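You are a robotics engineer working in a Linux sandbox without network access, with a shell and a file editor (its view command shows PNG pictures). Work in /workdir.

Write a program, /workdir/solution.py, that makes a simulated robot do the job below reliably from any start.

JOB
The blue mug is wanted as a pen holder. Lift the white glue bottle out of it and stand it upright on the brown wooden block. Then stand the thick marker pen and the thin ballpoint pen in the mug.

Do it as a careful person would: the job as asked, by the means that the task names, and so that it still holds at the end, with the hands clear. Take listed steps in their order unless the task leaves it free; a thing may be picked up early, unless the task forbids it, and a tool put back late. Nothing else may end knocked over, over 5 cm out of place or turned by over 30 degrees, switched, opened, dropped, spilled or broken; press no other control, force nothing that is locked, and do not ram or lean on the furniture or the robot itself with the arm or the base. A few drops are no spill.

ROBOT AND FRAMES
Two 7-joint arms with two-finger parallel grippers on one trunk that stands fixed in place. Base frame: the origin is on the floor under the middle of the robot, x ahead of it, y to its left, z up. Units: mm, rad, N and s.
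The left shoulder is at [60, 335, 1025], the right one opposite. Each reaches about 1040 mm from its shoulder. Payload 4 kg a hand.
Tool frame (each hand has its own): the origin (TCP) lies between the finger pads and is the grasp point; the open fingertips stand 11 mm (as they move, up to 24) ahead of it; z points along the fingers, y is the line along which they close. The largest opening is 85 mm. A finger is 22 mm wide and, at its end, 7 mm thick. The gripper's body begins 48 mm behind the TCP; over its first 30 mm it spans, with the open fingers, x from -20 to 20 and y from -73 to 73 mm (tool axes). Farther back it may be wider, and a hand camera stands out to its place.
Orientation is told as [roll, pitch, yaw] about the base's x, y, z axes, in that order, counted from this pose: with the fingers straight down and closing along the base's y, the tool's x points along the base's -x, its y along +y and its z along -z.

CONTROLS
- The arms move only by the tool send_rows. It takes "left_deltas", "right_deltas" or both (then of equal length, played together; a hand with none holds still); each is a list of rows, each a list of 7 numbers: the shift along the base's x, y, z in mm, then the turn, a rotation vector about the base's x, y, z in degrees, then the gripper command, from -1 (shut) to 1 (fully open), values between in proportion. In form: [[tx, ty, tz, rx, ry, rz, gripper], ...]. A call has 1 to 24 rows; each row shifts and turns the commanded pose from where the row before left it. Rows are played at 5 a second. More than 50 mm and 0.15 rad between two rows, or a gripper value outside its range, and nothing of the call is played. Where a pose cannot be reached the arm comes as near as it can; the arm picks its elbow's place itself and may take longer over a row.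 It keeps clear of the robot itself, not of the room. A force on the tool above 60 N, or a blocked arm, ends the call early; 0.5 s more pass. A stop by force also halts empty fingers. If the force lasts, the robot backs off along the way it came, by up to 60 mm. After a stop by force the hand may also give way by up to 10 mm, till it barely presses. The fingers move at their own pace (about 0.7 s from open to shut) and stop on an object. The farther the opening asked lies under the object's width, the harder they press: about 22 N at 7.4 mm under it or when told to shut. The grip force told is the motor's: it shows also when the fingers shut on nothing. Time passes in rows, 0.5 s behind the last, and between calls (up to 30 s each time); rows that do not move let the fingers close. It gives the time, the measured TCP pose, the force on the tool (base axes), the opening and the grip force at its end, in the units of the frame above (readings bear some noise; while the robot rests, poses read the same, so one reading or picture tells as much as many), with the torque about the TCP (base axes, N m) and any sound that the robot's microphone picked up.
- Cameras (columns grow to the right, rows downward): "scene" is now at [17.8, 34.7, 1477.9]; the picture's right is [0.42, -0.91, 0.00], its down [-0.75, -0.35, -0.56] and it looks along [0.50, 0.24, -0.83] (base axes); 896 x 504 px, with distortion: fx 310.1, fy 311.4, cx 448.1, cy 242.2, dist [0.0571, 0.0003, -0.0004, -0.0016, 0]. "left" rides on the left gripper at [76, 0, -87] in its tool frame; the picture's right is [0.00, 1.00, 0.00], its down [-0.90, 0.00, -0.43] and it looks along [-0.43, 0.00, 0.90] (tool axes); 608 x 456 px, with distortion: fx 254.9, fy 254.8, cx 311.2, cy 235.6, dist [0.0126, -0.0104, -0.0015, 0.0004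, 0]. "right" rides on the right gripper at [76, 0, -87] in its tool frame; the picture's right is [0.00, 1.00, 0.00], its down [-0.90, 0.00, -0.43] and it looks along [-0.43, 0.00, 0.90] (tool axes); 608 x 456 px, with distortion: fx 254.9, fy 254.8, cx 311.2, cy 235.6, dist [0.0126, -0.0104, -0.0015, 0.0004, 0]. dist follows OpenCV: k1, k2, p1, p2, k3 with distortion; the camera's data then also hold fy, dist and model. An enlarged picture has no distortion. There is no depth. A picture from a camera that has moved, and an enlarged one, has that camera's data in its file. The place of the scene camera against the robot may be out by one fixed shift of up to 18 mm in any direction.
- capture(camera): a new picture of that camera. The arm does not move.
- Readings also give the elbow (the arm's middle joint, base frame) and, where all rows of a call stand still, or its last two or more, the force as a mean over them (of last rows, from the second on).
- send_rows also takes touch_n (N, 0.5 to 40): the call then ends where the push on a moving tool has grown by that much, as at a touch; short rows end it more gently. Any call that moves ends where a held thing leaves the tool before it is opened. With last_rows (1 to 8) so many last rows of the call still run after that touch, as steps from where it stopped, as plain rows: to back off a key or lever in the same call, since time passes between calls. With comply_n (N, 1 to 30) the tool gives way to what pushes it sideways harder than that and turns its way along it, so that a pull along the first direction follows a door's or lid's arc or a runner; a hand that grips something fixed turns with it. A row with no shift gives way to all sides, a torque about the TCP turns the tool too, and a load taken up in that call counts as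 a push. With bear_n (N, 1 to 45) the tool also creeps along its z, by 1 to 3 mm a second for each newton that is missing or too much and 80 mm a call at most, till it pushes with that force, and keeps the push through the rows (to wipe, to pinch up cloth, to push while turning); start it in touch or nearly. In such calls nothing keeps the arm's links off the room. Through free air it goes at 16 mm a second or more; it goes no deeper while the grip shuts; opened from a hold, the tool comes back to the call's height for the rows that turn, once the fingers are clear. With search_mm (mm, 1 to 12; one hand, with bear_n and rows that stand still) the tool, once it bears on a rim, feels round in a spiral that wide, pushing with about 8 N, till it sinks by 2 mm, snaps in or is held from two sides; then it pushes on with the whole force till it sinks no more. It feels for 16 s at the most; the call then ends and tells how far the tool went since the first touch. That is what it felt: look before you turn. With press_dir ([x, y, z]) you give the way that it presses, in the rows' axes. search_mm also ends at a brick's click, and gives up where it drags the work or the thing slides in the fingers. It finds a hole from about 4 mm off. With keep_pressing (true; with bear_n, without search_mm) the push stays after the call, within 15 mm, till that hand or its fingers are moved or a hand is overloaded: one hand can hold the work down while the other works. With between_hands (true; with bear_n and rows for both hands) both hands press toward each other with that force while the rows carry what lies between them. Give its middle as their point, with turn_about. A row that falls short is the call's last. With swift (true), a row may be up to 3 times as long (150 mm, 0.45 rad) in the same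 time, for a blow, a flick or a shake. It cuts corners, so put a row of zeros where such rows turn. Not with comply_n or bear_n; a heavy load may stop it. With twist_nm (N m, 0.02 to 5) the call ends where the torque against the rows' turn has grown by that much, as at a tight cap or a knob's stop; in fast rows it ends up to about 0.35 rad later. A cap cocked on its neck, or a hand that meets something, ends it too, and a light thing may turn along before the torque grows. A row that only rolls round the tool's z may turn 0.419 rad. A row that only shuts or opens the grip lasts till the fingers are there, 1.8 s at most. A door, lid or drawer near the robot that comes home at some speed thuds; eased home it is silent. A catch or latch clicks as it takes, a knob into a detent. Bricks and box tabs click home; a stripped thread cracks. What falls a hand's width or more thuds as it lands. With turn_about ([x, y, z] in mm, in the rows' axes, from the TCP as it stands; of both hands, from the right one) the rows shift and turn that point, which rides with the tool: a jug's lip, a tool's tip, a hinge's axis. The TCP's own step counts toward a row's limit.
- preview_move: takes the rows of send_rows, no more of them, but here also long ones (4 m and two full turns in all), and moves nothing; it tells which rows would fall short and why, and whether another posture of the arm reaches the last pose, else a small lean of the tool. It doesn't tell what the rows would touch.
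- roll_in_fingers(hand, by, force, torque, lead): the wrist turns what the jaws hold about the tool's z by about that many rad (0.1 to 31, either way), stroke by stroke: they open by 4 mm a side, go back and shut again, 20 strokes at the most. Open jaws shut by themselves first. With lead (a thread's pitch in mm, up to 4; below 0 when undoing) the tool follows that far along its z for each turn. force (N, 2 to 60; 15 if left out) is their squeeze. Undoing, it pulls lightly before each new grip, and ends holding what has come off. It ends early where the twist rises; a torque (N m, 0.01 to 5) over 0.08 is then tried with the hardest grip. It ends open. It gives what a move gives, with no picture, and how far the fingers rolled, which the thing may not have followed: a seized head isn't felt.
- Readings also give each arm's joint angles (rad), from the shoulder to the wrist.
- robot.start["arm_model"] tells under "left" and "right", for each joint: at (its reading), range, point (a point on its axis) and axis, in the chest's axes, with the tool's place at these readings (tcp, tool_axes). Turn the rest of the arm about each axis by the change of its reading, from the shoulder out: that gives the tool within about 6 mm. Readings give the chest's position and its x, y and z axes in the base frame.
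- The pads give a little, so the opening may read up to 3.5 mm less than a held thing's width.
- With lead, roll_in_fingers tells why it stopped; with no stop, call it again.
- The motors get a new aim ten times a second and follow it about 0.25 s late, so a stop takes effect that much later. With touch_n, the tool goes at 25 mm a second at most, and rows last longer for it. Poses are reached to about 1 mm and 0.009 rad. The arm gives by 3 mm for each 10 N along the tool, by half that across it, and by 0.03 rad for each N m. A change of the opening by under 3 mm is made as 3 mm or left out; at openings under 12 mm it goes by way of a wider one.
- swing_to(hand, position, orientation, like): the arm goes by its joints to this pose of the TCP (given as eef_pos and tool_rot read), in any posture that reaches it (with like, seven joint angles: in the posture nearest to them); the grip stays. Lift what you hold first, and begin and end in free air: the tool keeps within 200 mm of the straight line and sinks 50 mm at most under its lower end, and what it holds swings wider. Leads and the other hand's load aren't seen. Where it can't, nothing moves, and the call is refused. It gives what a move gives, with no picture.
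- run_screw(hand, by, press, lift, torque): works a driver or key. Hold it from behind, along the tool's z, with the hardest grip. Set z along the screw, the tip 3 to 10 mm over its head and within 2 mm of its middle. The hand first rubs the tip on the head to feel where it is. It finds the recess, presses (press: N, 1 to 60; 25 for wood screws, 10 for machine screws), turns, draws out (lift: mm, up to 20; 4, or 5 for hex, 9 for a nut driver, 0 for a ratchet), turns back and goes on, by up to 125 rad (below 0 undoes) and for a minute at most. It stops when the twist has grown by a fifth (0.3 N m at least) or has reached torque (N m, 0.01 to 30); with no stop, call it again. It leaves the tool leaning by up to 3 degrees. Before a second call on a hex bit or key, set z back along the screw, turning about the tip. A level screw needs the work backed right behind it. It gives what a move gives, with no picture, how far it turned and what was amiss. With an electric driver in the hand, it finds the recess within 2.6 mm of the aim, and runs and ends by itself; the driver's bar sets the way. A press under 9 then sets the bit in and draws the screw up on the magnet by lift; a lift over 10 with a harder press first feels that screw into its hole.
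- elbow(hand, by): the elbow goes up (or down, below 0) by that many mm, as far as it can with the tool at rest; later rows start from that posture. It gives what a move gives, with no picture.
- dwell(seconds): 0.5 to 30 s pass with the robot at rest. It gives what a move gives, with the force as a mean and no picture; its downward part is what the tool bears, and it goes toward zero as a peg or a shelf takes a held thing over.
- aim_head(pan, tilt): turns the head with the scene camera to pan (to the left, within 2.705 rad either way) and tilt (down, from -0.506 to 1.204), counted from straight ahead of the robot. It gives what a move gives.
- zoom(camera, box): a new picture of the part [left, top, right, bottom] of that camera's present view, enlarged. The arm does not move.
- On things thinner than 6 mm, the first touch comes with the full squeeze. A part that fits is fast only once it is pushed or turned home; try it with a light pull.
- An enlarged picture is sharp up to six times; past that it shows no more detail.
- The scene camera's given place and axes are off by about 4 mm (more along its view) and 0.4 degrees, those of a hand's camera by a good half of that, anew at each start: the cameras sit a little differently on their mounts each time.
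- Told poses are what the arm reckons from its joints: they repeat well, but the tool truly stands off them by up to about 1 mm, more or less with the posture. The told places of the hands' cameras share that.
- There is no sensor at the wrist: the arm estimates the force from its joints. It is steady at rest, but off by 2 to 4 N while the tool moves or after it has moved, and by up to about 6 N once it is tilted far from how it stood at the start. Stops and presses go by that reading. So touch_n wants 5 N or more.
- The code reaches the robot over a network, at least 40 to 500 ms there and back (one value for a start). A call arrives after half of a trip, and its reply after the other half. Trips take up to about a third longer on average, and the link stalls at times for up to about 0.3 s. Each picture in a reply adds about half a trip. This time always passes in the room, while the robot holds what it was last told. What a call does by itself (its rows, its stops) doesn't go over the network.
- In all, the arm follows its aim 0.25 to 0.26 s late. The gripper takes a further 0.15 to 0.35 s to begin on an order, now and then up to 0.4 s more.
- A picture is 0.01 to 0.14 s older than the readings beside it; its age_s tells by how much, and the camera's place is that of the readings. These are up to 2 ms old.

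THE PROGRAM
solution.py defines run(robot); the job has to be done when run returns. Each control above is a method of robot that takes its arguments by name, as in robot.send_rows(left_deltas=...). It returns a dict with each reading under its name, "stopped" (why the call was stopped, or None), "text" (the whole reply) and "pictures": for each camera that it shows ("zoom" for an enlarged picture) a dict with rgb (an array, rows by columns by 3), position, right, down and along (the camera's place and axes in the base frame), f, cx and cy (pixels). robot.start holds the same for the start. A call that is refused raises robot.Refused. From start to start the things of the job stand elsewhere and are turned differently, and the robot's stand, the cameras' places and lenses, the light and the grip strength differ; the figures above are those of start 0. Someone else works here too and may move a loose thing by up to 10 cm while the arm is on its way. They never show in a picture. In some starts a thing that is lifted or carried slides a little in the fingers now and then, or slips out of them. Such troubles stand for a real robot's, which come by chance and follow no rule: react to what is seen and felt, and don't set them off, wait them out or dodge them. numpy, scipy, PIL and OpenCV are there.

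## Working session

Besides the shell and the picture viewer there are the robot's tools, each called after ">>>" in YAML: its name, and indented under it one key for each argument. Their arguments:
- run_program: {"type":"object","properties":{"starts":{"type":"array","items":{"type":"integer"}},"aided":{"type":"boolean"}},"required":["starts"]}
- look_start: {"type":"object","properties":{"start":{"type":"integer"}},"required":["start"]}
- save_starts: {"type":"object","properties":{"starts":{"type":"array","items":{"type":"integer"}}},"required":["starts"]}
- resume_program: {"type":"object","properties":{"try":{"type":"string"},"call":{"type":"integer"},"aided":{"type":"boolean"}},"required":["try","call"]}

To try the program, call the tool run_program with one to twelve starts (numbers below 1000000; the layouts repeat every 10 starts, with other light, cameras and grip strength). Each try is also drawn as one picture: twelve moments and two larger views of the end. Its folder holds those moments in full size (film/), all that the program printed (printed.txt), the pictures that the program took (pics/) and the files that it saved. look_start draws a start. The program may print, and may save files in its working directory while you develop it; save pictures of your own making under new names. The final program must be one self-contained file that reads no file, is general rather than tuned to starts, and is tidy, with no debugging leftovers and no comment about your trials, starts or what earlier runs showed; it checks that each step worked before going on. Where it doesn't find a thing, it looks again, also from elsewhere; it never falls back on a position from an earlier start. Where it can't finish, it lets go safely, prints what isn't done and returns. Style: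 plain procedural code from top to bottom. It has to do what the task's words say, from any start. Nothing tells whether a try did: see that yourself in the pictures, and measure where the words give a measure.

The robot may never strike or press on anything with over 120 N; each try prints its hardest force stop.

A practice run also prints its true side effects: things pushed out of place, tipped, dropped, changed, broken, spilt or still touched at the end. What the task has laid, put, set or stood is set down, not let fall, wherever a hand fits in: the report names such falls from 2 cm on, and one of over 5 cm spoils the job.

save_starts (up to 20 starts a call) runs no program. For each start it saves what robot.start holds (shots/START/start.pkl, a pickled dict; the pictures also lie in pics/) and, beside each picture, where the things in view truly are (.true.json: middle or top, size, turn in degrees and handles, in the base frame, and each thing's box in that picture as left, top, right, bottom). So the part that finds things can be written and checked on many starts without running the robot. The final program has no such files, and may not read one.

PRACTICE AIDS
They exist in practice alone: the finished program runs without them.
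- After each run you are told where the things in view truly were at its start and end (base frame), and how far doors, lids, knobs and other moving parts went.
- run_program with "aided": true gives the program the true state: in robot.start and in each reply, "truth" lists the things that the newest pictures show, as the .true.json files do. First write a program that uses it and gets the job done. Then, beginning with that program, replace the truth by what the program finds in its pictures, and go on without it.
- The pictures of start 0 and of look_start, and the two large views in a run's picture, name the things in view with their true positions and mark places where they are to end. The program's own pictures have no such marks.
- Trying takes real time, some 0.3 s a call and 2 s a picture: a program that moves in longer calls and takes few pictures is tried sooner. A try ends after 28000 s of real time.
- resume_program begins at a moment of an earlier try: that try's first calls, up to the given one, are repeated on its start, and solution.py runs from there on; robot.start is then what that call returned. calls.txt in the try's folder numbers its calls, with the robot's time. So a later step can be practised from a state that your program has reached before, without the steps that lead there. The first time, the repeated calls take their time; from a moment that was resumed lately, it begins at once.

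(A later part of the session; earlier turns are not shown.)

View /workdir/my/a.png

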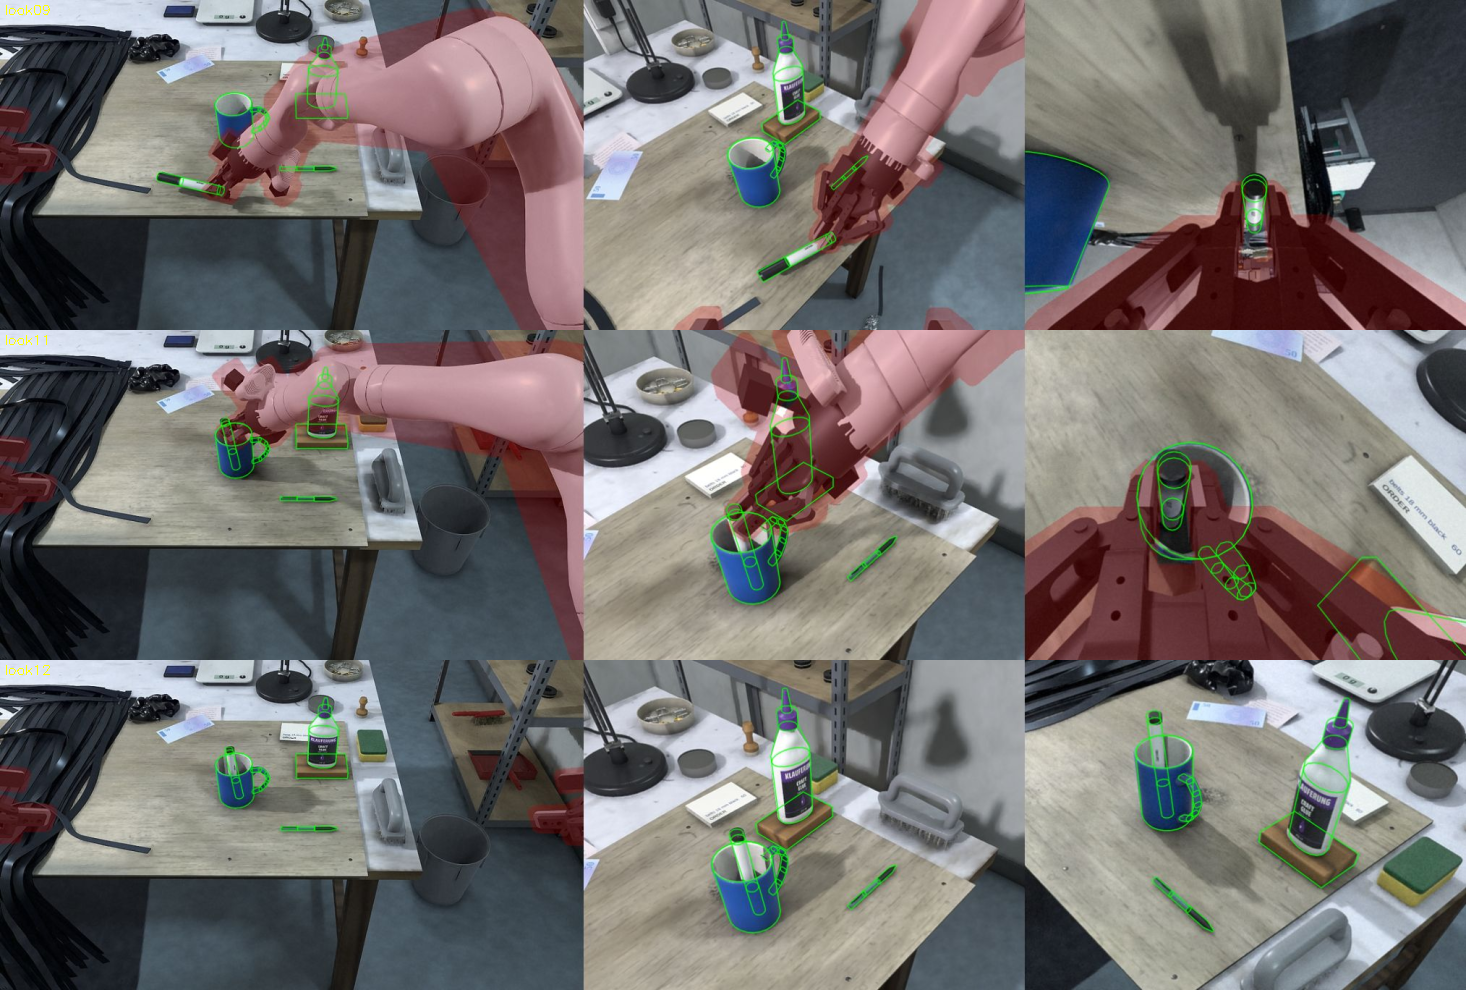

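```bash
cd /workdir; ls; cat dev/build.sh; wc -l dev/p*.py; cat dev/p3_motion.py
```

```text
__pycache__
dev
dev_bak_013
my
pics
runs
shots
solution.py
start0
#!/bin/bash
cd /workdir
python - "$1" <<'PY'
import sys
parts=[open(f'dev/{n}.py').read().strip('\n') for n in ('p1_shapes','p2_vision','p3_motion','p4_task')]
s='\n\n\n'.join(parts)+'\n'
open('dev/clean.py','w').write(s)
open('solution.py','w').write(s+(open('dev/log.py').read() if sys.argv[1]=='log' else ''))
PY
python -m py_compile solution.py && wc -l solution.py
  208 dev/p1_shapes.py
  480 dev/p2_vision.py
  342 dev/p3_motion.py
  218 dev/p4_task.py
   37 dev/pt.py
   33 dev/pt2.py
   18 dev/pt3.py
   35 dev/pt4.py
   11 dev/pt5.py
 1382 total
# ---------------------------------------------------------------- moving a hand

def tool_frames(poses):
    angles = np.reshape(poses[..., 3:], (-1, 3)) * [1, 1, -1]
    turns = Rotation.from_euler("ZXY", angles, degrees=True).as_matrix() * [1, -1, -1]
    return frame(poses[..., :3], turns.reshape(poses.shape[:-1] + (3, 3)))


def tool_frame(w, hand):
    turn = Rotation.from_euler("xyz", w.read[hand + "_tool_rot"]).as_matrix()
    return frame(w.read[hand + "_eef_pos"], turn * [-1, 1, -1])


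def tool_pose(w, hand):
    tool = tool_frame(w, hand)
    heading, roll, dip = Rotation.from_matrix(tool[:3, :3] * [1, -1, -1]).as_euler("ZXY", degrees=True)
    return np.r_[tool[:3, 3], nearest_turn(heading, w.arms[hand].heading), roll, -dip]


def mirrored(hand, pose):
    return np.array(pose, float) * (1 if hand == "left" else np.array([1, -1, 1, -1, -1, 1]))


def shifted(poses, shift):
    return poses + np.concatenate([shift, np.zeros_like(shift)], -1)


def apart(a, b):
    """The way between tool poses, with a degree counted as 4.5 mm."""
    return np.maximum(np.linalg.norm((a - b)[..., :3], axis=-1), 4.5 * np.linalg.norm((a - b)[..., 3:], axis=-1))


def spaced(waypoints, pace, most=1000):
    """Poses at even steps along the lines between waypoints."""
    waypoints = np.array(waypoints)
    way = np.r_[0, np.cumsum(apart(waypoints[1:], waypoints[:-1]))]
    stations = np.linspace(0, way[-1], 1 + min(most, 1 + int(way[-1] / pace)))
    return np.column_stack([np.interp(stations, way, column) for column in waypoints.T])


def rows_for(w, hand, poses):
    """The rows that lead a hand from where it is through these poses."""
    tools = np.concatenate([tool_frame(w, hand)[None], tool_frames(poses)])
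    turns = Rotation.from_matrix(tools[1:, :3, :3] @ np.swapaxes(tools[:-1, :3, :3], 1, 2))
    grip = np.full(len(poses), 2 * w.arms[hand].opening / OPEN - 1)
    return {hand + "_deltas": np.c_[np.diff(tools[:, :3, 3], axis=0), turns.as_rotvec(degrees=True), grip].tolist()}


def can_follow(w, hand, waypoints):
    poses = spaced([tool_pose(w, hand), *waypoints], 30, most=24)[1:]
    try:
        return "every row is in reach" in w.robot.preview_move(**rows_for(w, hand, poses))["text"]
    except w.robot.Refused:
        return False


def follow(w, hand, waypoints, pace, **options):
    """Moves a hand through waypoints at `pace` mm a row; tells whether it got to the last one."""
    path = spaced([tool_pose(w, hand), *waypoints], pace)[1:]
    for first in range(0, len(path), 24):
        poses = path[first:first + 24]
        try:
            w.read = w.robot.send_rows(**rows_for(w, hand, poses), **options)
        except w.robot.Refused:
            return False
        w.arms[hand].heading = tool_pose(w, hand)[3]
        if w.read["stopped"] or apart(tool_pose(w, hand), poses[-1]) > 12:
            return False
    return True


def set_opening(w, hand, opening):
    """Opens or shuts the fingers, and tells how wide they stand then."""
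    w.arms[hand].opening = opening
    w.read = w.robot.send_rows(**{hand + "_deltas": [[0, 0, 0, 0, 0, 0, 2 * opening / OPEN - 1]]})
    return w.read[hand + "_grip_width"]


def holding(w):
    """Whether a hand still holds a thing, going by its opening; one that has left it is forgotten."""
    if not w.held:
        return False
    name, width = w.held.name, w.read[w.held.hand + "_grip_width"]
    if width < 3:
        print(f"The {name} has left the fingers.")
        del w.poses[name]
        w.held = None
    elif w.held.width == CAP_WIDTH and width < 18:
        print("The bottle has slid down and hangs by its nozzle.")
        w.held.grip, w.held.width = w.held.grip @ frame((NECK_HEIGHT - NOZZLE_HEIGHT) * UP), width
    return w.held is not None


# ---------------------------------------------------------------- reach and room

def wrist_offset(w, hand, poses):
    """From the shoulder to the wrist."""
    return on_axis(tool_frames(poses), -w.arms[hand].hand) - w.arms[hand].shoulder


def in_reach(w, hand, poses):
    """The poses, drawn level toward the shoulder or pushed from it as far as the arm needs."""
    offset = wrist_offset(w, hand, poses)
    out = np.linalg.norm(offset[..., :2], axis=-1, keepdims=True)
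    least, most = (np.sqrt(np.maximum(reach ** 2 - offset[..., 2:] ** 2, 200 ** 2)) for reach in (330, 700))
    return shifted(poses, offset * [1, 1, 0] * (np.clip(out, least, most) / out - 1))


def strain(w, hand, poses):
    """What it costs that the arm, elbow up, stretches, twists and bends its wrist so far.

    The fingers are to hang below the line of the forearm: above it the wrist would flip over."""
    arm, offset = w.arms[hand], wrist_offset(w, hand, poses)
    reach = np.linalg.norm(offset, axis=-1)
    cosine = np.clip((arm.fore ** 2 + reach ** 2 - arm.upper ** 2) / (2 * arm.fore * reach), -1, 1)
    rise = np.arcsin(offset[..., 2] / reach) - np.arccos(cosine)
    fingers = tool_frames(poses)[..., :3, 2]
    out, up = (fingers * unit(offset * [1, 1, 0])).sum(-1), fingers[..., 2]
    bend = np.degrees(np.arccos(np.clip(out * np.cos(rise) + up * np.sin(rise), -1, 1)))
    hang = out * np.sin(rise) - up * np.cos(rise)
    shares = np.minimum(np.abs([(reach - 510) / 208, (poses[..., 3] - bearing(offset)) / 160, bend / 114]), 2)
    return (0.3 * shares ** 2 + TOO_COSTLY * shares ** 30).sum(0) + 20 * np.maximum(0.25 - hang, 0) ** 2


def tightness(room):
    """What it costs to have only so many mm of room."""
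    return 8 * np.exp(-room / 3.5)


def off_clutter(w, points):
    """How far points are, seen from above, from whatever else covers the bench (below 0: over it)."""
    cells = np.clip((points[..., :2] - (ZONE_X[0], ZONE_Y[0])) / 5, 0, np.array(w.clutter.shape) - 1).astype(int)
    return w.clutter[cells[..., 0], cells[..., 1]]


def crowding(w, points, rooms, ignored):
    """What it costs that points (by plan, pose and point) come near the things and the clutter."""
    clutter = np.maximum(off_clutter(w, points), points[..., 2] - w.table - CLUTTER_HEIGHT) - rooms
    cost = 2.5 * np.clip((20 - clutter.min((1, 2))) / 40, 0, 1)
    for name in w.poses.keys() - ignored:
        cost += tightness((gap_to(name, w.poses[name], points, far=25.0) - rooms).min((1, 2)))
    return cost


def hand_cost(w, hand, paths, opening, ignored=frozenset()):
    """What it costs to take a hand along each of these paths."""
    points, rooms, fingers = hand_skin(opening)
    points = carry(tool_frames(paths), points)
    other_hand = on_axis(tool_frame(w, HANDS[hand == "left"]), -60)
    return (strain(w, hand, paths).max(1) + crowding(w, points, rooms, ignored)
            + tightness((points[..., 2] - w.table - rooms)[..., ~fingers].min((1, 2)))
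            + tightness(np.linalg.norm(points - other_hand, axis=-1).min((1, 2)) - 120))


def shaft(w, hand, poses, heights):
    """The way straight up from each pose, as far as the arm's reach allows."""
    return in_reach(w, hand, shifted(poses[..., None, :], np.outer(heights, UP)))


def ground_under(w, points):
    """The height that points must keep above. An empty hand leaves room for things being moved."""
    margin = HEADROOM if w.held else 115
    ground = w.table + np.clip(margin - 2 * off_clutter(w, points), 0 if w.held else CLUTTER_HEIGHT, CLUTTER_HEIGHT)
    for name in w.poses.keys() - {w.held and w.held.name}:
        corners = carry(w.poses[name], np.vstack([part for _, part in PARTS[name]]))
        sides = ConvexHull(corners[:, :2]).equations
        over = (points[..., :2] @ sides[:, :2].T + sides[:, 2]).max(-1) < margin
        ground = np.where(over, np.maximum(ground, corners[:, 2].max()), ground)
    return ground


def route(w, hand, goal):
    """A way over all that is under it, to above the goal: level for an empty hand, low for a load."""
    start = tool_pose(w, hand)
    halfway = (start + goal) / 2
    body = hand_skin(w.arms[hand].opening)[0]
    if w.held:
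        body = np.vstack([body, carry(w.held.grip, thing_skin(w.held.name))])
        halfway[3] = (2 * start[3] + goal[3]) / 3  # raised before it is turned, a pen stays over the bench
    elif apart(start, goal) > 200:
        halfway[5] = min(halfway[5], 15)  # with the fingers hanging, the wrist cannot flip over
    crossing = in_reach(w, hand, spaced([start, halfway, goal], 20))
    for _ in range(3):
        points = carry(tool_frames(crossing), body)
        lowest = points[..., 2].min(1)
        needed = lowest + (ground_under(w, points) - points[..., 2]).max(1) + HEADROOM
        level = maximum_filter1d(needed, 3) if w.held else np.maximum(needed.max(), lowest)
        crossing = in_reach(w, hand, shifted(crossing, np.outer(level - lowest, UP)))
    return [*shaft(w, hand, start, np.arange(20, crossing[0, 2] - start[2], 20)), *crossing]


def lifting_way(w, height):
    """The way up for a thing just gripped; if it lies under the mug's handle, it is drawn out first."""
    hand, name = w.held.hand, w.held.name
    here, axis = tool_pose(w, hand), (tool_frame(w, hand) @ w.held.grip)[:3, 2]
    draws, rises = np.arange(-120, 121, 15) * w.held.lying, np.arange(5, MUG_HEIGHT, 5)
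    paths = shifted(here, draws[:, None, None] * axis * [1, 1, 0] + np.outer(rises, UP))
    load = carry(tool_frames(paths) @ w.held.grip, thing_skin(name))
    cost = np.abs(draws) / 20 + hand_cost(w, hand, paths, w.held.width, {name}) + crowding(w, load, 0, {name})
    return paths[np.argmin(cost), rises <= height]


def park(w, hand):
    """Takes an empty hand back to its post."""
    post = mirrored(hand, POST)
    for _ in range(3):
        if apart(tool_pose(w, hand), post) > 12:
            follow(w, hand, [*route(w, hand, post), post], 30)
    if w.arms[hand].opening < OPEN:
        set_opening(w, hand, OPEN)
        w.read = w.robot.elbow(hand=hand, by=200)


# ---------------------------------------------------------------- planning grips and placings

def grip_choices(w, name, hand):
    """The ways to take a thing, each with the tool's pose, the opening and what speaks against it."""
    pose = w.poses[name]
    ahead = bearing(pose[:3, 3] - w.arms[hand].shoulder)
    choices = []
    if name == "bottle" and pose[2, 2] > 0.8:
        for turn, tilt in itertools.product(range(-60, 61, 15), (20, 30, 40, 50, 60)):
            choices.append(SimpleNamespace(
                key=(hand, turn, tilt), lying=False, station=NECK_HEIGHT, spot=on_axis(pose, NECK_HEIGHT),
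                pad=(-10, 0, fingertip(CAP_WIDTH) - 1), angles=(ahead + turn, 0, tilt), upright=tilt,
                width=CAP_WIDTH, opening=70, cost=(turn / 45) ** 2 + ((tilt - 40) / 40) ** 2))
    else:
        # A lying thing is taken by the pads' corners near one end, so that it can be raised on the other.
        width, slants, skews = LYING_WIDTH[name], (-45, -20, 10, 20, 30, 36, 42), (0, -15, 15, -30, 30)
        for end, slant, skew, spare in itertools.product((1, -1), slants, skews, (20, 12)):
            outward, station = end * pose[:3, 2], GRIP_STATIONS[name][end < 0]
            spot = on_axis(pose, station) - min(LYING_HEIGHT[name] - 1, 11) * UP
            choices.append(SimpleNamespace(
                key=(hand, end, slant, skew, spare), lying=True, station=station,
                spot=np.r_[spot[:2], max(spot[2], w.table + 1)], pad=(11 * np.sign(slant), 0, fingertip(width)),
                angles=(nearest_turn(bearing(outward) + skew, ahead), 0, np.degrees(np.arcsin(outward[2])) - slant),
                upright=(90 if name in PENS else 90 * end) - slant,
                width=width, opening=min(OPEN, round(width + spare + abs(skew) / 5)),
                cost=((slant - 36) / 30) ** 2 + abs(skew) / 25 + (name == "ballpoint" and end == 1)))
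    over_target = on_axis(w.poses[TARGET[name]], 140)
    for choice in choices:
        turn = tool_frames(np.r_[0, 0, 0, choice.angles])[:3, :3]
        choice.hand, choice.goal = hand, np.r_[choice.spot - turn @ choice.pad, choice.angles]
        placing = np.r_[over_target, bearing(over_target - w.arms[hand].shoulder), 0, choice.upright - 10 * (name in PENS)]
        choice.cost += min(strain(w, hand, placing), 4)
    return choices


def as_held(w, name, plan, tool):
    """A thing as it will sit in the tool once the jaws have centred it."""
    local = np.linalg.inv(tool) @ w.poses[name]
    axis = unit(local[:3, 2] * [1, 0, 1])
    turn = Rotation.align_vectors([axis], [local[:3, 2]])[0].as_matrix()
    grip = frame(on_axis(local, plan.station) * [1, 0, 1] - plan.station * axis, turn @ local[:3, :3])
    foot = LENGTH[name] if name in PENS and plan.station < LENGTH[name] / 2 else 0
    return SimpleNamespace(name=name, hand=plan.hand, grip=grip, foot=foot, width=plan.width, lying=plan.lying)


def grips(w, name, previous):
    """Yields plans for taking a thing, best first: to bring it to its target, else to a better place."""
    plans = [plan for hand in ([previous.hand] if previous else HANDS) for plan in grip_choices(w, name, hand)]
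    for plan in plans:
        path = shaft(w, plan.hand, plan.goal, (20, 45, 70, 100, 130, 165, 200))
        plan.near = path[1 if plan.lying else 2]
        if not plan.lying:
            path[:5] = shifted(plan.goal, np.outer((20, 45, 70, 100, 130), UP))
        plan.risk = hand_cost(w, plan.hand, np.vstack([plan.goal, path])[None], plan.opening)[0]
        plan.cost += plan.risk + sum(1.5 * np.exp(-apart(plan.goal, goal) / 100) for goal in w.missed)
    keep = previous and previous.key
    plans = sorted((plan for plan in plans if plan.risk < TOO_COSTLY), key=lambda plan: plan.cost - (plan.key == keep))
    for target, plan in itertools.product((TARGET[name], None), plans[:12]):
        if plan.key == keep or placings(w, as_held(w, name, plan, tool_frames(plan.goal)), target, None):
            yield plan


def placings(w, held, target, previous):
    """Plans for setting a held thing down on the block, in the mug or on the bench, best first.

    A plan is searched as six numbers: the hand's turn from the heading of its arm, its roll, the
    thing's lean away from the hand, the (x, y) of its foot from the middle, and the gap under it."""
    name, hand = held.name, held.hand
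    foot = on_axis(held.grip, held.foot)
    down = unit(foot - on_axis(held.grip, LENGTH[name] / 2))
    upright = np.degrees(np.arctan2(-down[0], down[2]))
    if target == "mug":
        spot, lean = on_axis(w.poses["mug"], MUG_FLOOR), 10
        low, high = np.array([(-60, -18, -18, -25, -25, -4), (60, 18, 22, 25, 25, 10)])
    elif target == "block":
        spot, lean = on_axis(w.poses["block"], BLOCK_HEIGHT), 0
        low, high = np.array([(-60, 0, 0, 0, 0, 0), (60, 0, 0, 0, 0, 0)])
    else:
        spot, lean = np.array([w.front + 180, 0, w.table]), 90 * np.sign(upright) * held.lying
        low, high = np.sort([(-150, 0, lean - 36 * (name in PENS), -80, -250, 0), (150, 0, lean, 80, 250, 0)], axis=0)
    opening = min(OPEN, round(held.width + (12 if name in PENS else 26)))
    load = carry(held.grip, thing_skin(name))
    lowest = np.vstack([load, hand_parts(held.width)[0][0], hand_parts(held.width)[1][0]])

    def rate(numbers):
        feet = spot + np.c_[numbers[:, 3:5], np.zeros(len(numbers))]
        heading = bearing(feet - w.arms[hand].shoulder) + numbers[:, 0]
        goals = np.c_[np.zeros_like(feet), heading, numbers[:, 1], upright - numbers[:, 2]]
        turns = tool_frames(goals)[:, :3, :3]
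        goals[:, :2] = (feet - turns @ foot)[:, :2]
        goals[:, 2] = spot[2] + numbers[:, 5] - (turns[:, 2] @ lowest.T).min(1)
        out = -turns @ down if target == "mug" else np.tile(UP, (len(goals), 1))
        depth = (MUG_HEIGHT - MUG_FLOOR if target == "mug" else 10) + HEADROOM - numbers[:, 5:]
        paths = np.stack([shifted(goals, share * depth * out / out[:, 2:]) for share in (0, 0.5, 1)], 1)
        clear = shifted(goals, 55 * unit(UP - turns[:, :, 2]))
        risk = (hand_cost(w, hand, np.concatenate([paths, clear[:, None]], 1), opening, {name})
                + crowding(w, carry(tool_frames(paths), load), 0, {name, "block"} if target == "block" else {name}))
        cost = risk + (((numbers[:, :3] - (0, 0, lean)) / (60 if target else 200, 25, 25)) ** 2).sum(1)
        if target == "mug":
            # A pen is to lean outward a little, close to the rim that it will rest on, and to touch the floor.
            at_rim = numbers[:, 3:5] + (MUG_HEIGHT - MUG_FLOOR) * out[:, :2] / out[:, 2:]
            cost += (((MUG_BORE - LYING_HEIGHT[name] - 9 - np.linalg.norm(at_rim, axis=1)) / 7) ** 2
                     + (((numbers[:, 3:5] - 0.3 * at_rim) / 12) ** 2).sum(1) + ((numbers[:, 5] + 4) / 16) ** 2)
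        elif target == "block":
            cost += 1.5 * (turns @ held.grip[:3, 0] @ w.poses["block"][:3, 1]) ** 2
        elif held.lying:
            # It is to lie so that it can be taken at a slant next time.
            slanted = goals.copy()
            slanted[:, 3], slanted[:, 5] = nearest_turn(bearing(-turns @ down), heading - numbers[:, 0]), -36
            cost += hand_cost(w, hand, slanted[:, None], opening, {name})
        return [SimpleNamespace(hand=hand, opening=0, release=opening, numbers=numbers[i], gap=numbers[i, 5],
                                goal=goals[i], near=paths[i, 2], clear=clear[i], cost=cost[i], risk=risk[i])
                for i in range(len(numbers))]

    dice = np.random.default_rng(0)
    plans = rate(dice.uniform(low, high, (240 if target != "block" else 40, 6)))
    for spread in (0.15, 0.08, 0.04):
        best = np.repeat([plan.numbers for plan in sorted(plans, key=lambda plan: plan.cost)[:8]], 10, 0)
        plans += rate(np.clip(dice.normal(best, spread * (high - low)), low, high))
    if previous:
        plans += rate(previous.numbers[None])
        plans[-1].cost -= 0.7
    varied = []
    for plan in sorted(plans, key=lambda plan: plan.cost):
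        if plan.risk < TOO_COSTLY and all(abs(plan.goal[3] - other.goal[3]) > 12 for other in varied):
            varied.append(plan)
    return varied
```

```bash
cd /workdir; cat dev/p4_task.py
```

```text
# ---------------------------------------------------------------- looking

def look(w, margin=110):
    """Finds the things anew, within some margin of where they were; gives the names of those that showed."""
    if holding(w):
        w.poses[w.held.name] = tool_frame(w, w.held.hand) @ w.held.grip
    zone = box(ZONE_X, ZONE_Y, (w.table, w.table + 150))
    around = np.vstack([on_axis(pose, LENGTH.get(name, 0) / 2) + turned((-40, margin), (100, 60), sides=8)
                        for name, pose in w.poses.items()])
    w.views = [take_view(w, name, zone if name == "scene" else around) for name in CAMERAS]
    loose = [name for name in PARTS if not (w.held and name == w.held.name)]
    new = [name for name in loose if name not in w.poses and find(w, name, w.views)]
    align_cameras(w, w.views, [name for name in loose if name in w.poses and is_level(w.poses[name])])
    for name in set(new) & set(PENS):
        del w.poses[name]  # a thin thing is told from its likenesses better in aligned views
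    if w.held:
        w.poses[w.held.name] = tool_frame(w, w.held.hand) @ w.held.grip
        if not in_mug(w, w.held.name, w.poses[w.held.name]):
            find_held(w, w.views)
    return {name for name in loose if find(w, name, w.views)}


def from_elsewhere(w):
    """Yields with both hands at their posts, then with each of them at each of its lookouts."""
    yield
    for lookout in LOOKOUTS:
        for hand in HANDS:
            follow(w, hand, [in_reach(w, hand, mirrored(hand, lookout))], 30)
            try:
                yield
            finally:
                follow(w, hand, [mirrored(hand, POST)], 30)


def survey(w):
    """Looks the bench over, from more places if need be; gives the names of the things that showed."""
    for hand in HANDS:
        park(w, hand)
    seen = look(w, 110 if len(w.poses) == len(PARTS) else 250)
    map_clutter(w, w.views)
    if len(seen) == len(PARTS) and not w.backdrop:
        keep_backdrop(w, w.views[0])
    if len(seen) < len(PARTS):
        for _ in from_elsewhere(w):
            seen |= look(w, 350)
            if len(seen) == len(PARTS):
                break
    return seen


def is_done(w, name):
    """Whether a thing stands where the job wants it."""
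    pose = w.poses[name]
    if name in PENS:
        return in_mug(w, name, pose)
    foot = within(w.poses["block"], pose[:3, 3])
    return pose[2, 2] > 0.99 and abs(foot[0]) < 30 and abs(foot[1]) < 17


# ---------------------------------------------------------------- taking and setting down

def close_in(w, needed, planner):
    """Brings a hand by stages to where its last step begins, looking and planning anew after each."""
    plan, was_holding = None, holding(w)
    for _ in range(8):
        previous, plan = plan, None
        for option in planner(previous):
            hand, here = option.hand, tool_pose(w, option.hand)
            w.arms[hand].opening = option.opening
            if apart(here, option.near) < 20:
                return option
            way_down = shaft(w, hand, option.near, np.arange(0, 300, 10))
            above = apart(way_down, here).min() < 30
            way = way_down[apart(way_down, here).argmin()::-1] if above else route(w, hand, option.near)
            if can_follow(w, hand, [*way, option.near, option.goal]):
                plan = option
                break
        if plan is None:
            return None
        if not above:
            follow(w, hand, way, 15 if w.held else 30)
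        elif not follow(w, hand, way, 10, touch_n=12):
            w.missed.append(plan.goal)
        if holding(w) != was_holding or not (needed <= look(w) or needed <= look(w, 350)):
            return None
    return None


def lower(w, plan, beyond=0):
    """Goes the last step of a plan, feeling for a touch; gives how far above the goal it ended."""
    way = unit((plan.goal - plan.near)[:3])
    if follow(w, plan.hand, [plan.near], 8) and follow(w, plan.hand, [shifted(plan.goal, -12 * way)], 4, touch_n=8):
        follow(w, plan.hand, [shifted(plan.goal, beyond * way)], 1, touch_n=6)
    return (tool_pose(w, plan.hand) - plan.goal)[2]


def take(w, name):
    """Grips a thing and lifts it a little; tells whether the hand holds it well."""
    plan = close_in(w, {name}, lambda previous: grips(w, name, previous))
    if plan is None:
        return False
    hand = plan.hand
    if name in PENS:
        # The fingertips feel for the bench, then rise by what they will advance in shutting.
        advance = (fingertip(plan.width) - fingertip(plan.opening)) * np.cos(np.radians(plan.goal[5]))
        height = lower(w, plan, beyond=advance + 14) + advance + 1.4
        felt, arrived = w.read["stopped"], height < 7
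        if arrived:
            follow(w, hand, [shifted(plan.goal, (height if felt else 0) * UP)], 2)
    else:
        felt, arrived = False, lower(w, plan) < 3
    if not arrived or abs(set_opening(w, hand, 0) - plan.width) > 4.5:
        w.missed.append(plan.goal)
        set_opening(w, hand, plan.opening)
        follow(w, hand, [plan.near], 8)
        return False
    if felt and is_level(w.poses[name]):
        note_bench_height(w, w.table + height)
        w.poses[name] = frame(height * UP) @ w.poses[name]
    w.held = as_held(w, name, plan, tool_frame(w, hand))
    gripped_at = on_axis(w.held.grip, plan.station)
    lifted = follow(w, hand, lifting_way(w, 60 if in_mug(w, name, w.poses[name]) else HEADROOM), 8)
    if holding(w) and lifted:
        look(w)
    if holding(w) and (not lifted or np.linalg.norm(on_axis(w.held.grip, plan.station) - gripped_at) > 12):
        print(f"The {name} is not held well enough to be carried.")
        put_back(w)
    return holding(w)


def let_go(w, opening, clear):
    """Opens the fingers and draws them clear."""
    hand, name = w.held.hand, w.held.name
    pose = tool_frame(w, hand) @ w.held.grip
    if name == "bottle" and pose[2, 2] > 0.95:
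        pose = resting_pose(w, name, False, np.r_[pose[:2, 3], 60 * np.radians(bearing(pose[:3, 0]))])
    w.poses[name], w.held = pose, None
    set_opening(w, hand, opening)
    follow(w, hand, [clear], 6)


def put_back(w):
    """Lowers the held thing on to what is right under it, and lets go."""
    hand, here = w.held.hand, tool_pose(w, w.held.hand)
    follow(w, hand, [shifted(here, (w.table - here[2]) * UP)], 2, touch_n=6)
    if holding(w):
        let_go(w, min(OPEN, round(w.held.width + 25)), here)


def set_down(w, target):
    """Sets the held thing down on or in its target (None: on the bench) and lets go once it is there."""
    for _ in range(4):
        plan = holding(w) and close_in(w, {target} - {None}, lambda previous: placings(w, w.held, target, previous))
        if not plan:
            return
        aimed_at = target and w.poses[target][:3, 3]
        gap = lower(w, plan, beyond=0 if target == "mug" else 20) + plan.gap
        borne = gap < 16 and (target == "mug" or w.read["stopped"])
        if not holding(w):
            return
        if borne and target:
            borne = (target in look(w) and np.linalg.norm(w.poses[target][:3, 3] - aimed_at) < 10
                     and is_done(w, w.held.name))
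        if borne:
            let_go(w, plan.release, plan.clear + tool_pose(w, plan.hand) - plan.goal)
            return
        follow(w, plan.hand, [plan.near], 8)
        look(w)


# ---------------------------------------------------------------- the job

def set_up(robot):
    """All that the program knows at the start."""
    start = robot.start
    w = SimpleNamespace(robot=robot, read=start, arms={}, cameras={}, poses={}, backdrop=None, held=None, missed=[])
    chest = frame(start["chest position"], np.transpose(start["chest axes"]))
    for hand in HANDS:
        model = start["arm_model"][hand]
        shoulder, elbow, wrist, tcp = carry(chest, np.array(model["point"][1::2] + [model["tcp"]]))
        upper, fore, length = np.linalg.norm([elbow - shoulder, wrist - elbow, tcp - wrist], axis=1)
        heading = bearing(wrist - shoulder) + np.degrees(model["axis"][6][2] * model["at"][6])
        w.arms[hand] = SimpleNamespace(shoulder=shoulder, upper=upper, fore=fore, hand=length,
                                       heading=heading, opening=OPEN)
    for name, picture in start["pictures"].items():
        w.cameras[name] = SimpleNamespace(
            size=np.array(picture["rgb"].shape[1::-1]), f=picture["f"], centre=np.array([picture["cx"], picture["cy"]]),
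            error=np.eye(4), wood=np.float32([0.03, -0.12, 5]))
    return w


def run(robot):
    w = set_up(robot)
    robot.aim_head(pan=0.0, tilt=0.78)
    for hand in HANDS:
        follow(w, hand, [mirrored(hand, POST)], 30)
    if not any(find_bench(w, [take_view(w, name) for name in CAMERAS]) for _ in from_elsewhere(w)):
        print("Not done: the mug is not to be seen, so nothing was moved.")
        return

    tries = dict.fromkeys(TARGET, 0)
    while True:
        seen = survey(w)
        left = [name for name, target in TARGET.items() if not ({name, target} <= seen and is_done(w, name))]
        if not left:
            print("Done: the glue bottle stands on the block, and both pens stand in the mug.")
            return
        name = left[0]
        if tries[name] == 10 or not {name, TARGET[name]} <= seen:
            print("Not done, or not to be seen:", ", ".join(f"the {name} to the {TARGET[name]}" for name in left))
            return
        tries[name] += 1
        if take(w, name):
            set_down(w, TARGET[name])
        if holding(w):
            set_down(w, None)
        if holding(w):
            put_back(w)
```

```bash
cd /workdir; cat dev/p1_shapes.py; cat dev/log.py
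```

```text
"""Stands the glue bottle on the wooden block, then the marker and the ballpoint pen in the mug.

A hand that is not working waits at a post from which its camera watches the bench. Each thing
is found by fitting its coloured shape to the pictures of all three cameras, and every move is
checked against these shapes. Units are mm and degrees. A tool pose is (x, y, z, heading, roll,
tilt): tilt 0 points the fingers down, a positive tilt raises them toward the heading, camera on top.
"""
import itertools
from functools import lru_cache
from types import SimpleNamespace

import cv2
import numpy as np
from scipy.ndimage import maximum_filter1d
from scipy.optimize import least_squares
from scipy.spatial import ConvexHull
from scipy.spatial.transform import Rotation

HANDS = ("left", "right")
CAMERAS = ("scene", "left", "right")
PENS = ("marker", "ballpoint")
UP = np.array([0.0, 0.0, 1.0])

ZONE_X, ZONE_Y = (400, 1080), (-420, 420)  # what the arms can reach of the bench
ZONE_MIDDLE = np.array([740, 0, 780])
CLUTTER_HEIGHT = 90                        # assumed for whatever else covers the wood

POST = (480, 340, 1080, -50, 0, 55)        # poses of the left hand; the right one's are mirror images
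LOOKOUTS = [(660, 130, 1090, -25, 0, 25), (760, 330, 1080, -65, 0, 45), (520, 120, 1120, -30, 0, 10)]
COARSE = (12, 6, 3, 1.5, 0.7, 0.3)         # steps of a fit that may start far off
CHANCE = 0.3                               # a shape matches this well by chance
OPEN = 85
HEADROOM = 25                              # under the hand and its load on the way
TOO_COSTLY = 7                             # a plan of this cost is too tight or too far to reach

MUG_HEIGHT, MUG_FLOOR, MUG_BORE = 95, 7, 35.5
BLOCK_HEIGHT = 22
NECK_HEIGHT, CAP_WIDTH = 125, 29           # the pads cover the bottle's cap from its neck up
NOZZLE_HEIGHT = 165                        # where fingers that slide off the cap catch again
LENGTH = {"bottle": 175, "marker": 135, "ballpoint": 118}
LYING_WIDTH = {"bottle": 66, "marker": 17.5, "ballpoint": 9}
LYING_HEIGHT = {"bottle": 21, "marker": 9, "ballpoint": 4.5}  # of the axis
GRIP_STATIONS = {"bottle": (90, 50), "marker": (122, 13), "ballpoint": (110, 8)}  # toward either end
TARGET = {"bottle": "block", "marker": "mug", "ballpoint": "mug"}


# ---------------------------------------------------------------- frames and shapes

def frame(position=(0, 0, 0), rotation=np.eye(3)):
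    """A 4 x 4 pose, or a stack of them."""
    shape = np.broadcast_shapes(np.shape(position)[:-1], np.shape(rotation)[:-2])
    result = np.tile(np.eye(4), shape + (1, 1))
    result[..., :3, :3] = rotation
    result[..., :3, 3] = position
    return result


def carry(pose, points):
    """Points of a pose's own frame (or of each in a stack) in the outer frame."""
    return points @ np.swapaxes(pose[..., :3, :3], -1, -2) + pose[..., None, :3, 3]


def within(pose, points):
    """Points of the outer frame in a pose's own frame."""
    return (points - pose[:3, 3]) @ pose[:3, :3]


def on_axis(pose, station):
    return pose[..., :3, 3] + station * pose[..., :3, 2]


def turned_about(pivot, rotation_vector):
    turn = Rotation.from_rotvec(rotation_vector).as_matrix()
    return frame(pivot - turn @ pivot, turn)


def unit(vector):
    return vector / np.linalg.norm(vector, axis=-1, keepdims=True)


def bearing(vector):
    return np.degrees(np.arctan2(vector[..., 1], vector[..., 0]))


def nearest_turn(angle, reference):
    return reference + (angle - reference + 180) % 360 - 180


def box(xs, ys, zs):
    return np.array(list(itertools.product(xs, ys, zs)), float)


def turned(*rings, sides=16):
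    """Corners of a solid round z, from rings of (z, radius) or (z, radius in x, radius in y)."""
    angles = np.arange(sides) * 2 * np.pi / sides
    return np.array([(r[1] * np.cos(a), r[-1] * np.sin(a), r[0]) for r in rings for a in angles])


def handle_parts():
    line = [(38, 78), (55, 81), (68, 70), (72, 56), (66, 40), (54, 25), (38, 17)]
    ball = np.vstack([np.diag([3.5, 6.5, 3.5]), -np.diag([3.5, 6.5, 3.5]), box((-2, 2), (-4, 4), (-2, 2))])
    return [("blue", np.vstack([ball + (a[0], 0, a[1]), ball + (b[0], 0, b[1])]))
            for a, b in zip(line, line[1:])]


# Each thing as convex parts with their colours; z runs up from the foot, or along a pen.
PARTS = {
    "mug": [("blue", turned((0, 36), (4, 38.5), (MUG_HEIGHT, 38.5), sides=24)),
            ("any", turned((MUG_HEIGHT - 0.1, 38.5), (MUG_HEIGHT, 38.5), sides=24))] + handle_parts(),
    "bottle": [("label", turned((0, 30, 18), (4, 33, 21), (92, 33, 21))),
               ("label", turned((92, 33, 21), (100, 33, 21), (133, 13))),
               ("purple", turned((133, 14.3), (151, 14.3))),
               ("purple", turned((151, 7), (175, 3)))],
    "block": [("brown", np.vstack([box((-60, 60), (-35, 35), (2, 19)),
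                                   box((-57, 57), (-32, 32), (0, BLOCK_HEIGHT))]))],
    "marker": [("black", turned((0, 8.3), (8, 8.3))),
               ("white", turned((8, 8.6), (87, 8.6))),
               ("black", turned((87, 9), (135, 9)))],
    "ballpoint": [("teal or black", turned((0, 4.1), (35, 4.1), sides=8)),
                  ("teal", turned((35, 4.1), (71, 4.1), sides=8)),
                  ("black", turned((71, 4.7), (104, 4.7), (118, 1), sides=8))],
}
KEY_PART = {"mug": 0, "bottle": 2, "block": 0, "marker": 1, "ballpoint": 1}  # the most telling one
WEIGHT = {"purple": 3, "teal": 2, "label": 0.35, "any": 0}                   # of a colour, if not 1


def middle(name):
    """The middle of a thing's most telling part, in its own frame."""
    corners = PARTS[name][KEY_PART[name]][1]
    return (corners.min(0) + corners.max(0)) / 2


def fingertip(opening):
    """How far the fingertips stand ahead of the TCP."""
    return np.sqrt(57.15 ** 2 - (opening / 2 - 5.7) ** 2) - 33


def hand_parts(opening):
    """The hand as (convex part, room to leave round it), in the tool frame; fingers first."""
    half, tip = opening / 2, fingertip(opening)
    finger = np.vstack([box((-11, 11), (half, half + 7), (tip - 38, tip)),
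                        box((-8, 8), (half + 13,), (tip - 42, tip - 7))])
    linkage = np.vstack([box((-14, 14), (half + 1, half + 29), (tip - 42,)),
                         box((-19, 19), (half + 1,), (tip - 50,)),
                         box((-19, 19), (60 + half / 6,), (-58 - 0.6 * half, -70 - 0.6 * half)),
                         box((-19, 19), (7, 38), (-85,))])
    mirror = np.array([1, -1, 1])
    return [(finger, 0), (finger * mirror, 0), (linkage, 2), (linkage * mirror, 2),
            (box((-20, 20), (-22, 22), (-100, -48)), 2),
            (box((-54, -20), (-16, 16), (-122, -80)), 5),
            (box((68, 106), (-15, 15), (-117, -80)), 5),
            (box((36, 75), (-46, 46), (-163, -134)), 6),
            (turned((-98, 38), (-260, 38), sides=8), 6),
            (turned((-250, 52), (-358, 52), sides=8), 10)]


def skin(corners, spacing):
    """Points spread along the edges of a convex part."""
    edges = {tuple(sorted(pair)) for face in ConvexHull(corners).simplices
             for pair in itertools.combinations(face, 2)}
    points = np.vstack([corners] + [
        np.linspace(corners[a], corners[b], 2 + int(np.linalg.norm(corners[a] - corners[b]) / spacing))
        for a, b in sorted(edges)])
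    return points[np.unique(np.round(points / spacing), axis=0, return_index=True)[1]]


@lru_cache(maxsize=None)
def hand_skin(opening):
    """Points on the hand, the room to leave round each, and which of them are on the fingers."""
    parts = [(skin(corners, 7 + 2.2 * room), room) for corners, room in hand_parts(opening)]
    rooms = np.concatenate([np.full(len(points), room) for points, room in parts])
    return np.vstack([points for points, _ in parts]), rooms, rooms == 0


@lru_cache(maxsize=None)
def thing_skin(name):
    spacing = {"bottle": 14, "marker": 7, "ballpoint": 4}[name]
    return np.vstack([skin(corners, spacing) for _, corners in PARTS[name]])


@lru_cache(maxsize=None)
def thing_faces(name):
    """The planes that bound each part of a thing, and the corners of a box round all of it."""
    corners = np.vstack([part for _, part in PARTS[name]])
    faces = [np.unique(ConvexHull(part).equations.round(3), axis=0) for _, part in PARTS[name]]
    return faces, corners.min(0), corners.max(0)


def gap_to(name, pose, points, far=40.0):
    """How far each point is from a thing (below 0: inside it), up to `far`."""
    faces, low, high = thing_faces(name)
    local = within(pose, points)
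    near = np.all((local > low - far) & (local < high + far), axis=-1)
    local = local[near]
    found = np.min([(local @ planes[:, :3].T + planes[:, 3]).max(1) for planes in faces], axis=0)
    if name == "mug":
        found = np.maximum(found, MUG_BORE - np.hypot(local[:, 0], local[:, 1]))
    gaps = np.full(near.shape, far)
    gaps[near] = np.minimum(found, far)
    return gaps


def displacement(name, before, after):
    """How far a thing has moved between two poses; the spin of a round thing hardly counts."""
    marks = np.array([[0, 0, 0], [0, 0, LENGTH.get(name, 0)], [30 if name == "block" else 3, 0, 0]], float)
    return np.linalg.norm(carry(after, marks) - carry(before, marks), axis=1).max()




# ======== DEV LOGGING (not part of the final program)
import time as _time, pickle as _pickle, builtins as _b
def print(*a,**k):
    with open('log.txt','a') as f: _b.print(*a,file=f)
    if str(a[0]).startswith(('Done','Not','The ','real')): _b.print(*a)
np.set_printoptions(precision=1, suppress=True, linewidth=200)
_NM={'mug':'mug','bottle':'glue bottle','block':'burnishing block','marker':'marker pen','ballpoint':'ballpoint pen'}
_D=SimpleNamespace(n=0,truth={},rgb={},t0=_time.time(),fits={})
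class _R:
    def __init__(s,r): s.r=r; s.start=r.start; s.Refused=r.Refused
    def __getattr__(s,k):
        f=getattr(s.r,k)
        def g(**kw):
            r=f(**kw)
            if k=='zoom':
                _D.rgb[kw['camera']]=r['pictures']['zoom']
                _D.truth.update({t['name']:t for t in r.get('truth') or []})
            elif k=='send_rows':
                h='left' if 'left_deltas' in kw else 'right'; w=_D.w; old=w.read; w.read=r; p=tool_pose(w,h); w.read=old
                ex={a:b for a,b in r.items() if a not in('text','truth','pictures','t','chest position','chest axes','head pan, tilt','stopped') and not a.startswith(('left_','right_','left joints','right joints','stopped')) and b is not None}
                print(f"   t{r['t']:.0f} {h[0]} n{len(kw[h+'_deltas'])} {p.round(0).astype(int).tolist()} w{r[h+'_grip_width']} F{r[h+'_ft_force']} q{np.round(r[h+'_joint angles'],1).tolist()}",('STOP '+r['stopped'][:75]) if r['stopped'] else '',str(ex)[:200] if ex else '')
            elif k=='elbow': print('   elbow',kw,np.round(r[kw['hand']+'_joint angles'],1).tolist(),r['stopped'])
            elif k=='preview_move' and 'every row is in reach' not in r['text']: print('   PREVIEW',r['text'][:300].replace('\n',' '))
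            return r
        return g
_set_up=set_up
def set_up(robot):
    _D.w=_set_up(_R(robot)); return _D.w
def _overlay(w,view):
    im=_D.rgb[view.camera]['rgb'][...,::-1].copy(); im[~view.free]=im[~view.free]//4*3+np.uint8([0,0,50])
    for n,p in w.poses.items():
        for _,c in PARTS[n]:
            px,d=project(view,carry(p,c))
            if d.min()>15: cv2.polylines(im,[outline(px)],True,(0,255,0),1,cv2.LINE_AA,shift=4)
    return cv2.resize(im,(int(im.shape[1]*456/im.shape[0]),456))
_look=look
def look(w,whole=110):
    _D.truth={}; t0=_time.process_time()
    before=dict(poses=dict(w.poses),held=w.held and dict(vars(w.held)),belief=w.belief,table=w.table,cameras={k:dict(vars(v)) for k,v in w.cameras.items()})
    seen=_look(w,whole); _D.n+=1; s=''
    for n in PARTS:
        if n not in w.poses: s+=f' {n[:3]}:NONE'; continue
        p=w.poses[n]; fit=judge(evidence_for(w,n,w.views),n,p); c=on_axis(p,LENGTH[n]/2) if n in LENGTH else p[:3,3]
        s+=f" | {n[:3]}{'' if n in seen else ' held' if w.held and w.held.name==n else ' UNSEEN'} m{fit.match:.2f} s{fit.shown:.1f}"
        old=before['poses'].get(n)
        if old is None or displacement(n,old,p)>6: s+=f" @{c.round().astype(int).tolist()} y{bearing(p[:3,2] if n in PENS else p[:3,0]):.0f} e{np.degrees(np.arcsin(np.clip(p[2,2],-1,1))):.0f}"
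        t=_D.truth.get(_NM[n])
        if t:
            if n=='mug': c=carry(p,np.array([[19.,0,47]]))[0]
            if n=='block': c=c+11*UP
            s+=f" d{(c-t['centre']).round().astype(int).tolist()}".replace(', ',',')
    print(f"LOOK{_D.n} tb{w.table:.1f} cpu{_time.process_time()-t0:.1f}",s)
    if w.held: print('   grip foot',on_axis(w.held.grip,w.held.foot),'top',on_axis(w.held.grip,LENGTH[w.held.name]-w.held.foot),'axis',(w.held.grip[:3,2]*57.3))
    cv2.imwrite(f'look{_D.n:02d}.jpg',np.hstack([_overlay(w,v) for v in w.views]),[1,80])
    _pickle.dump(dict(before=before,after=dict(w.poses),read={k:v for k,v in w.read.items() if k!='pictures'},arms=w.arms,truth=_D.truth,whole=whole,
        pics={k:dict(v,rgb=cv2.imencode('.png',v['rgb'])[1]) for k,v in _D.rgb.items()}),open(f'look{_D.n:02d}.pkl','wb'))
    return seen
_fb=find_bench
def find_bench(w,views):
    r=_fb(w,views); print('BENCH',r,w.table)
    _pickle.dump(dict(before=dict(poses={},held=None,belief=None,table=0,cameras={k:dict(vars(v),error=np.eye(4),wood=np.float32([0.03,-0.12,5])) for k,v in w.cameras.items()}),read={k:v for k,v in w.read.items() if k!='pictures'},arms=w.arms,truth=_D.truth,
        pics={k:dict(v,rgb=cv2.imencode('.png',v['rgb'])[1]) for k,v in _D.rgb.items()}),open(f'look00.pkl','wb'))
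    return r
_close_in=close_in
def close_in(w,needed,planner):
    def pl(previous):
        t0=_time.process_time()
        for o in planner(previous):
            print(f"  plan {o.hand} cost{o.cost:.2f} goal{o.goal.round().astype(int).tolist()}",getattr(o,'key',''),getattr(o,'numbers',''),f'cpu{_time.process_time()-t0:.1f}'); yield o
    print('CLOSE_IN',needed,w.held and w.held.name)
    r=_close_in(w,needed,pl)
    if r is None: print('  NO PLAN')
    return r
_run=run
def run(robot):
    _run(robot); print('real',round(_time.time()-_D.t0),'cpu',round(_time.process_time()))
```

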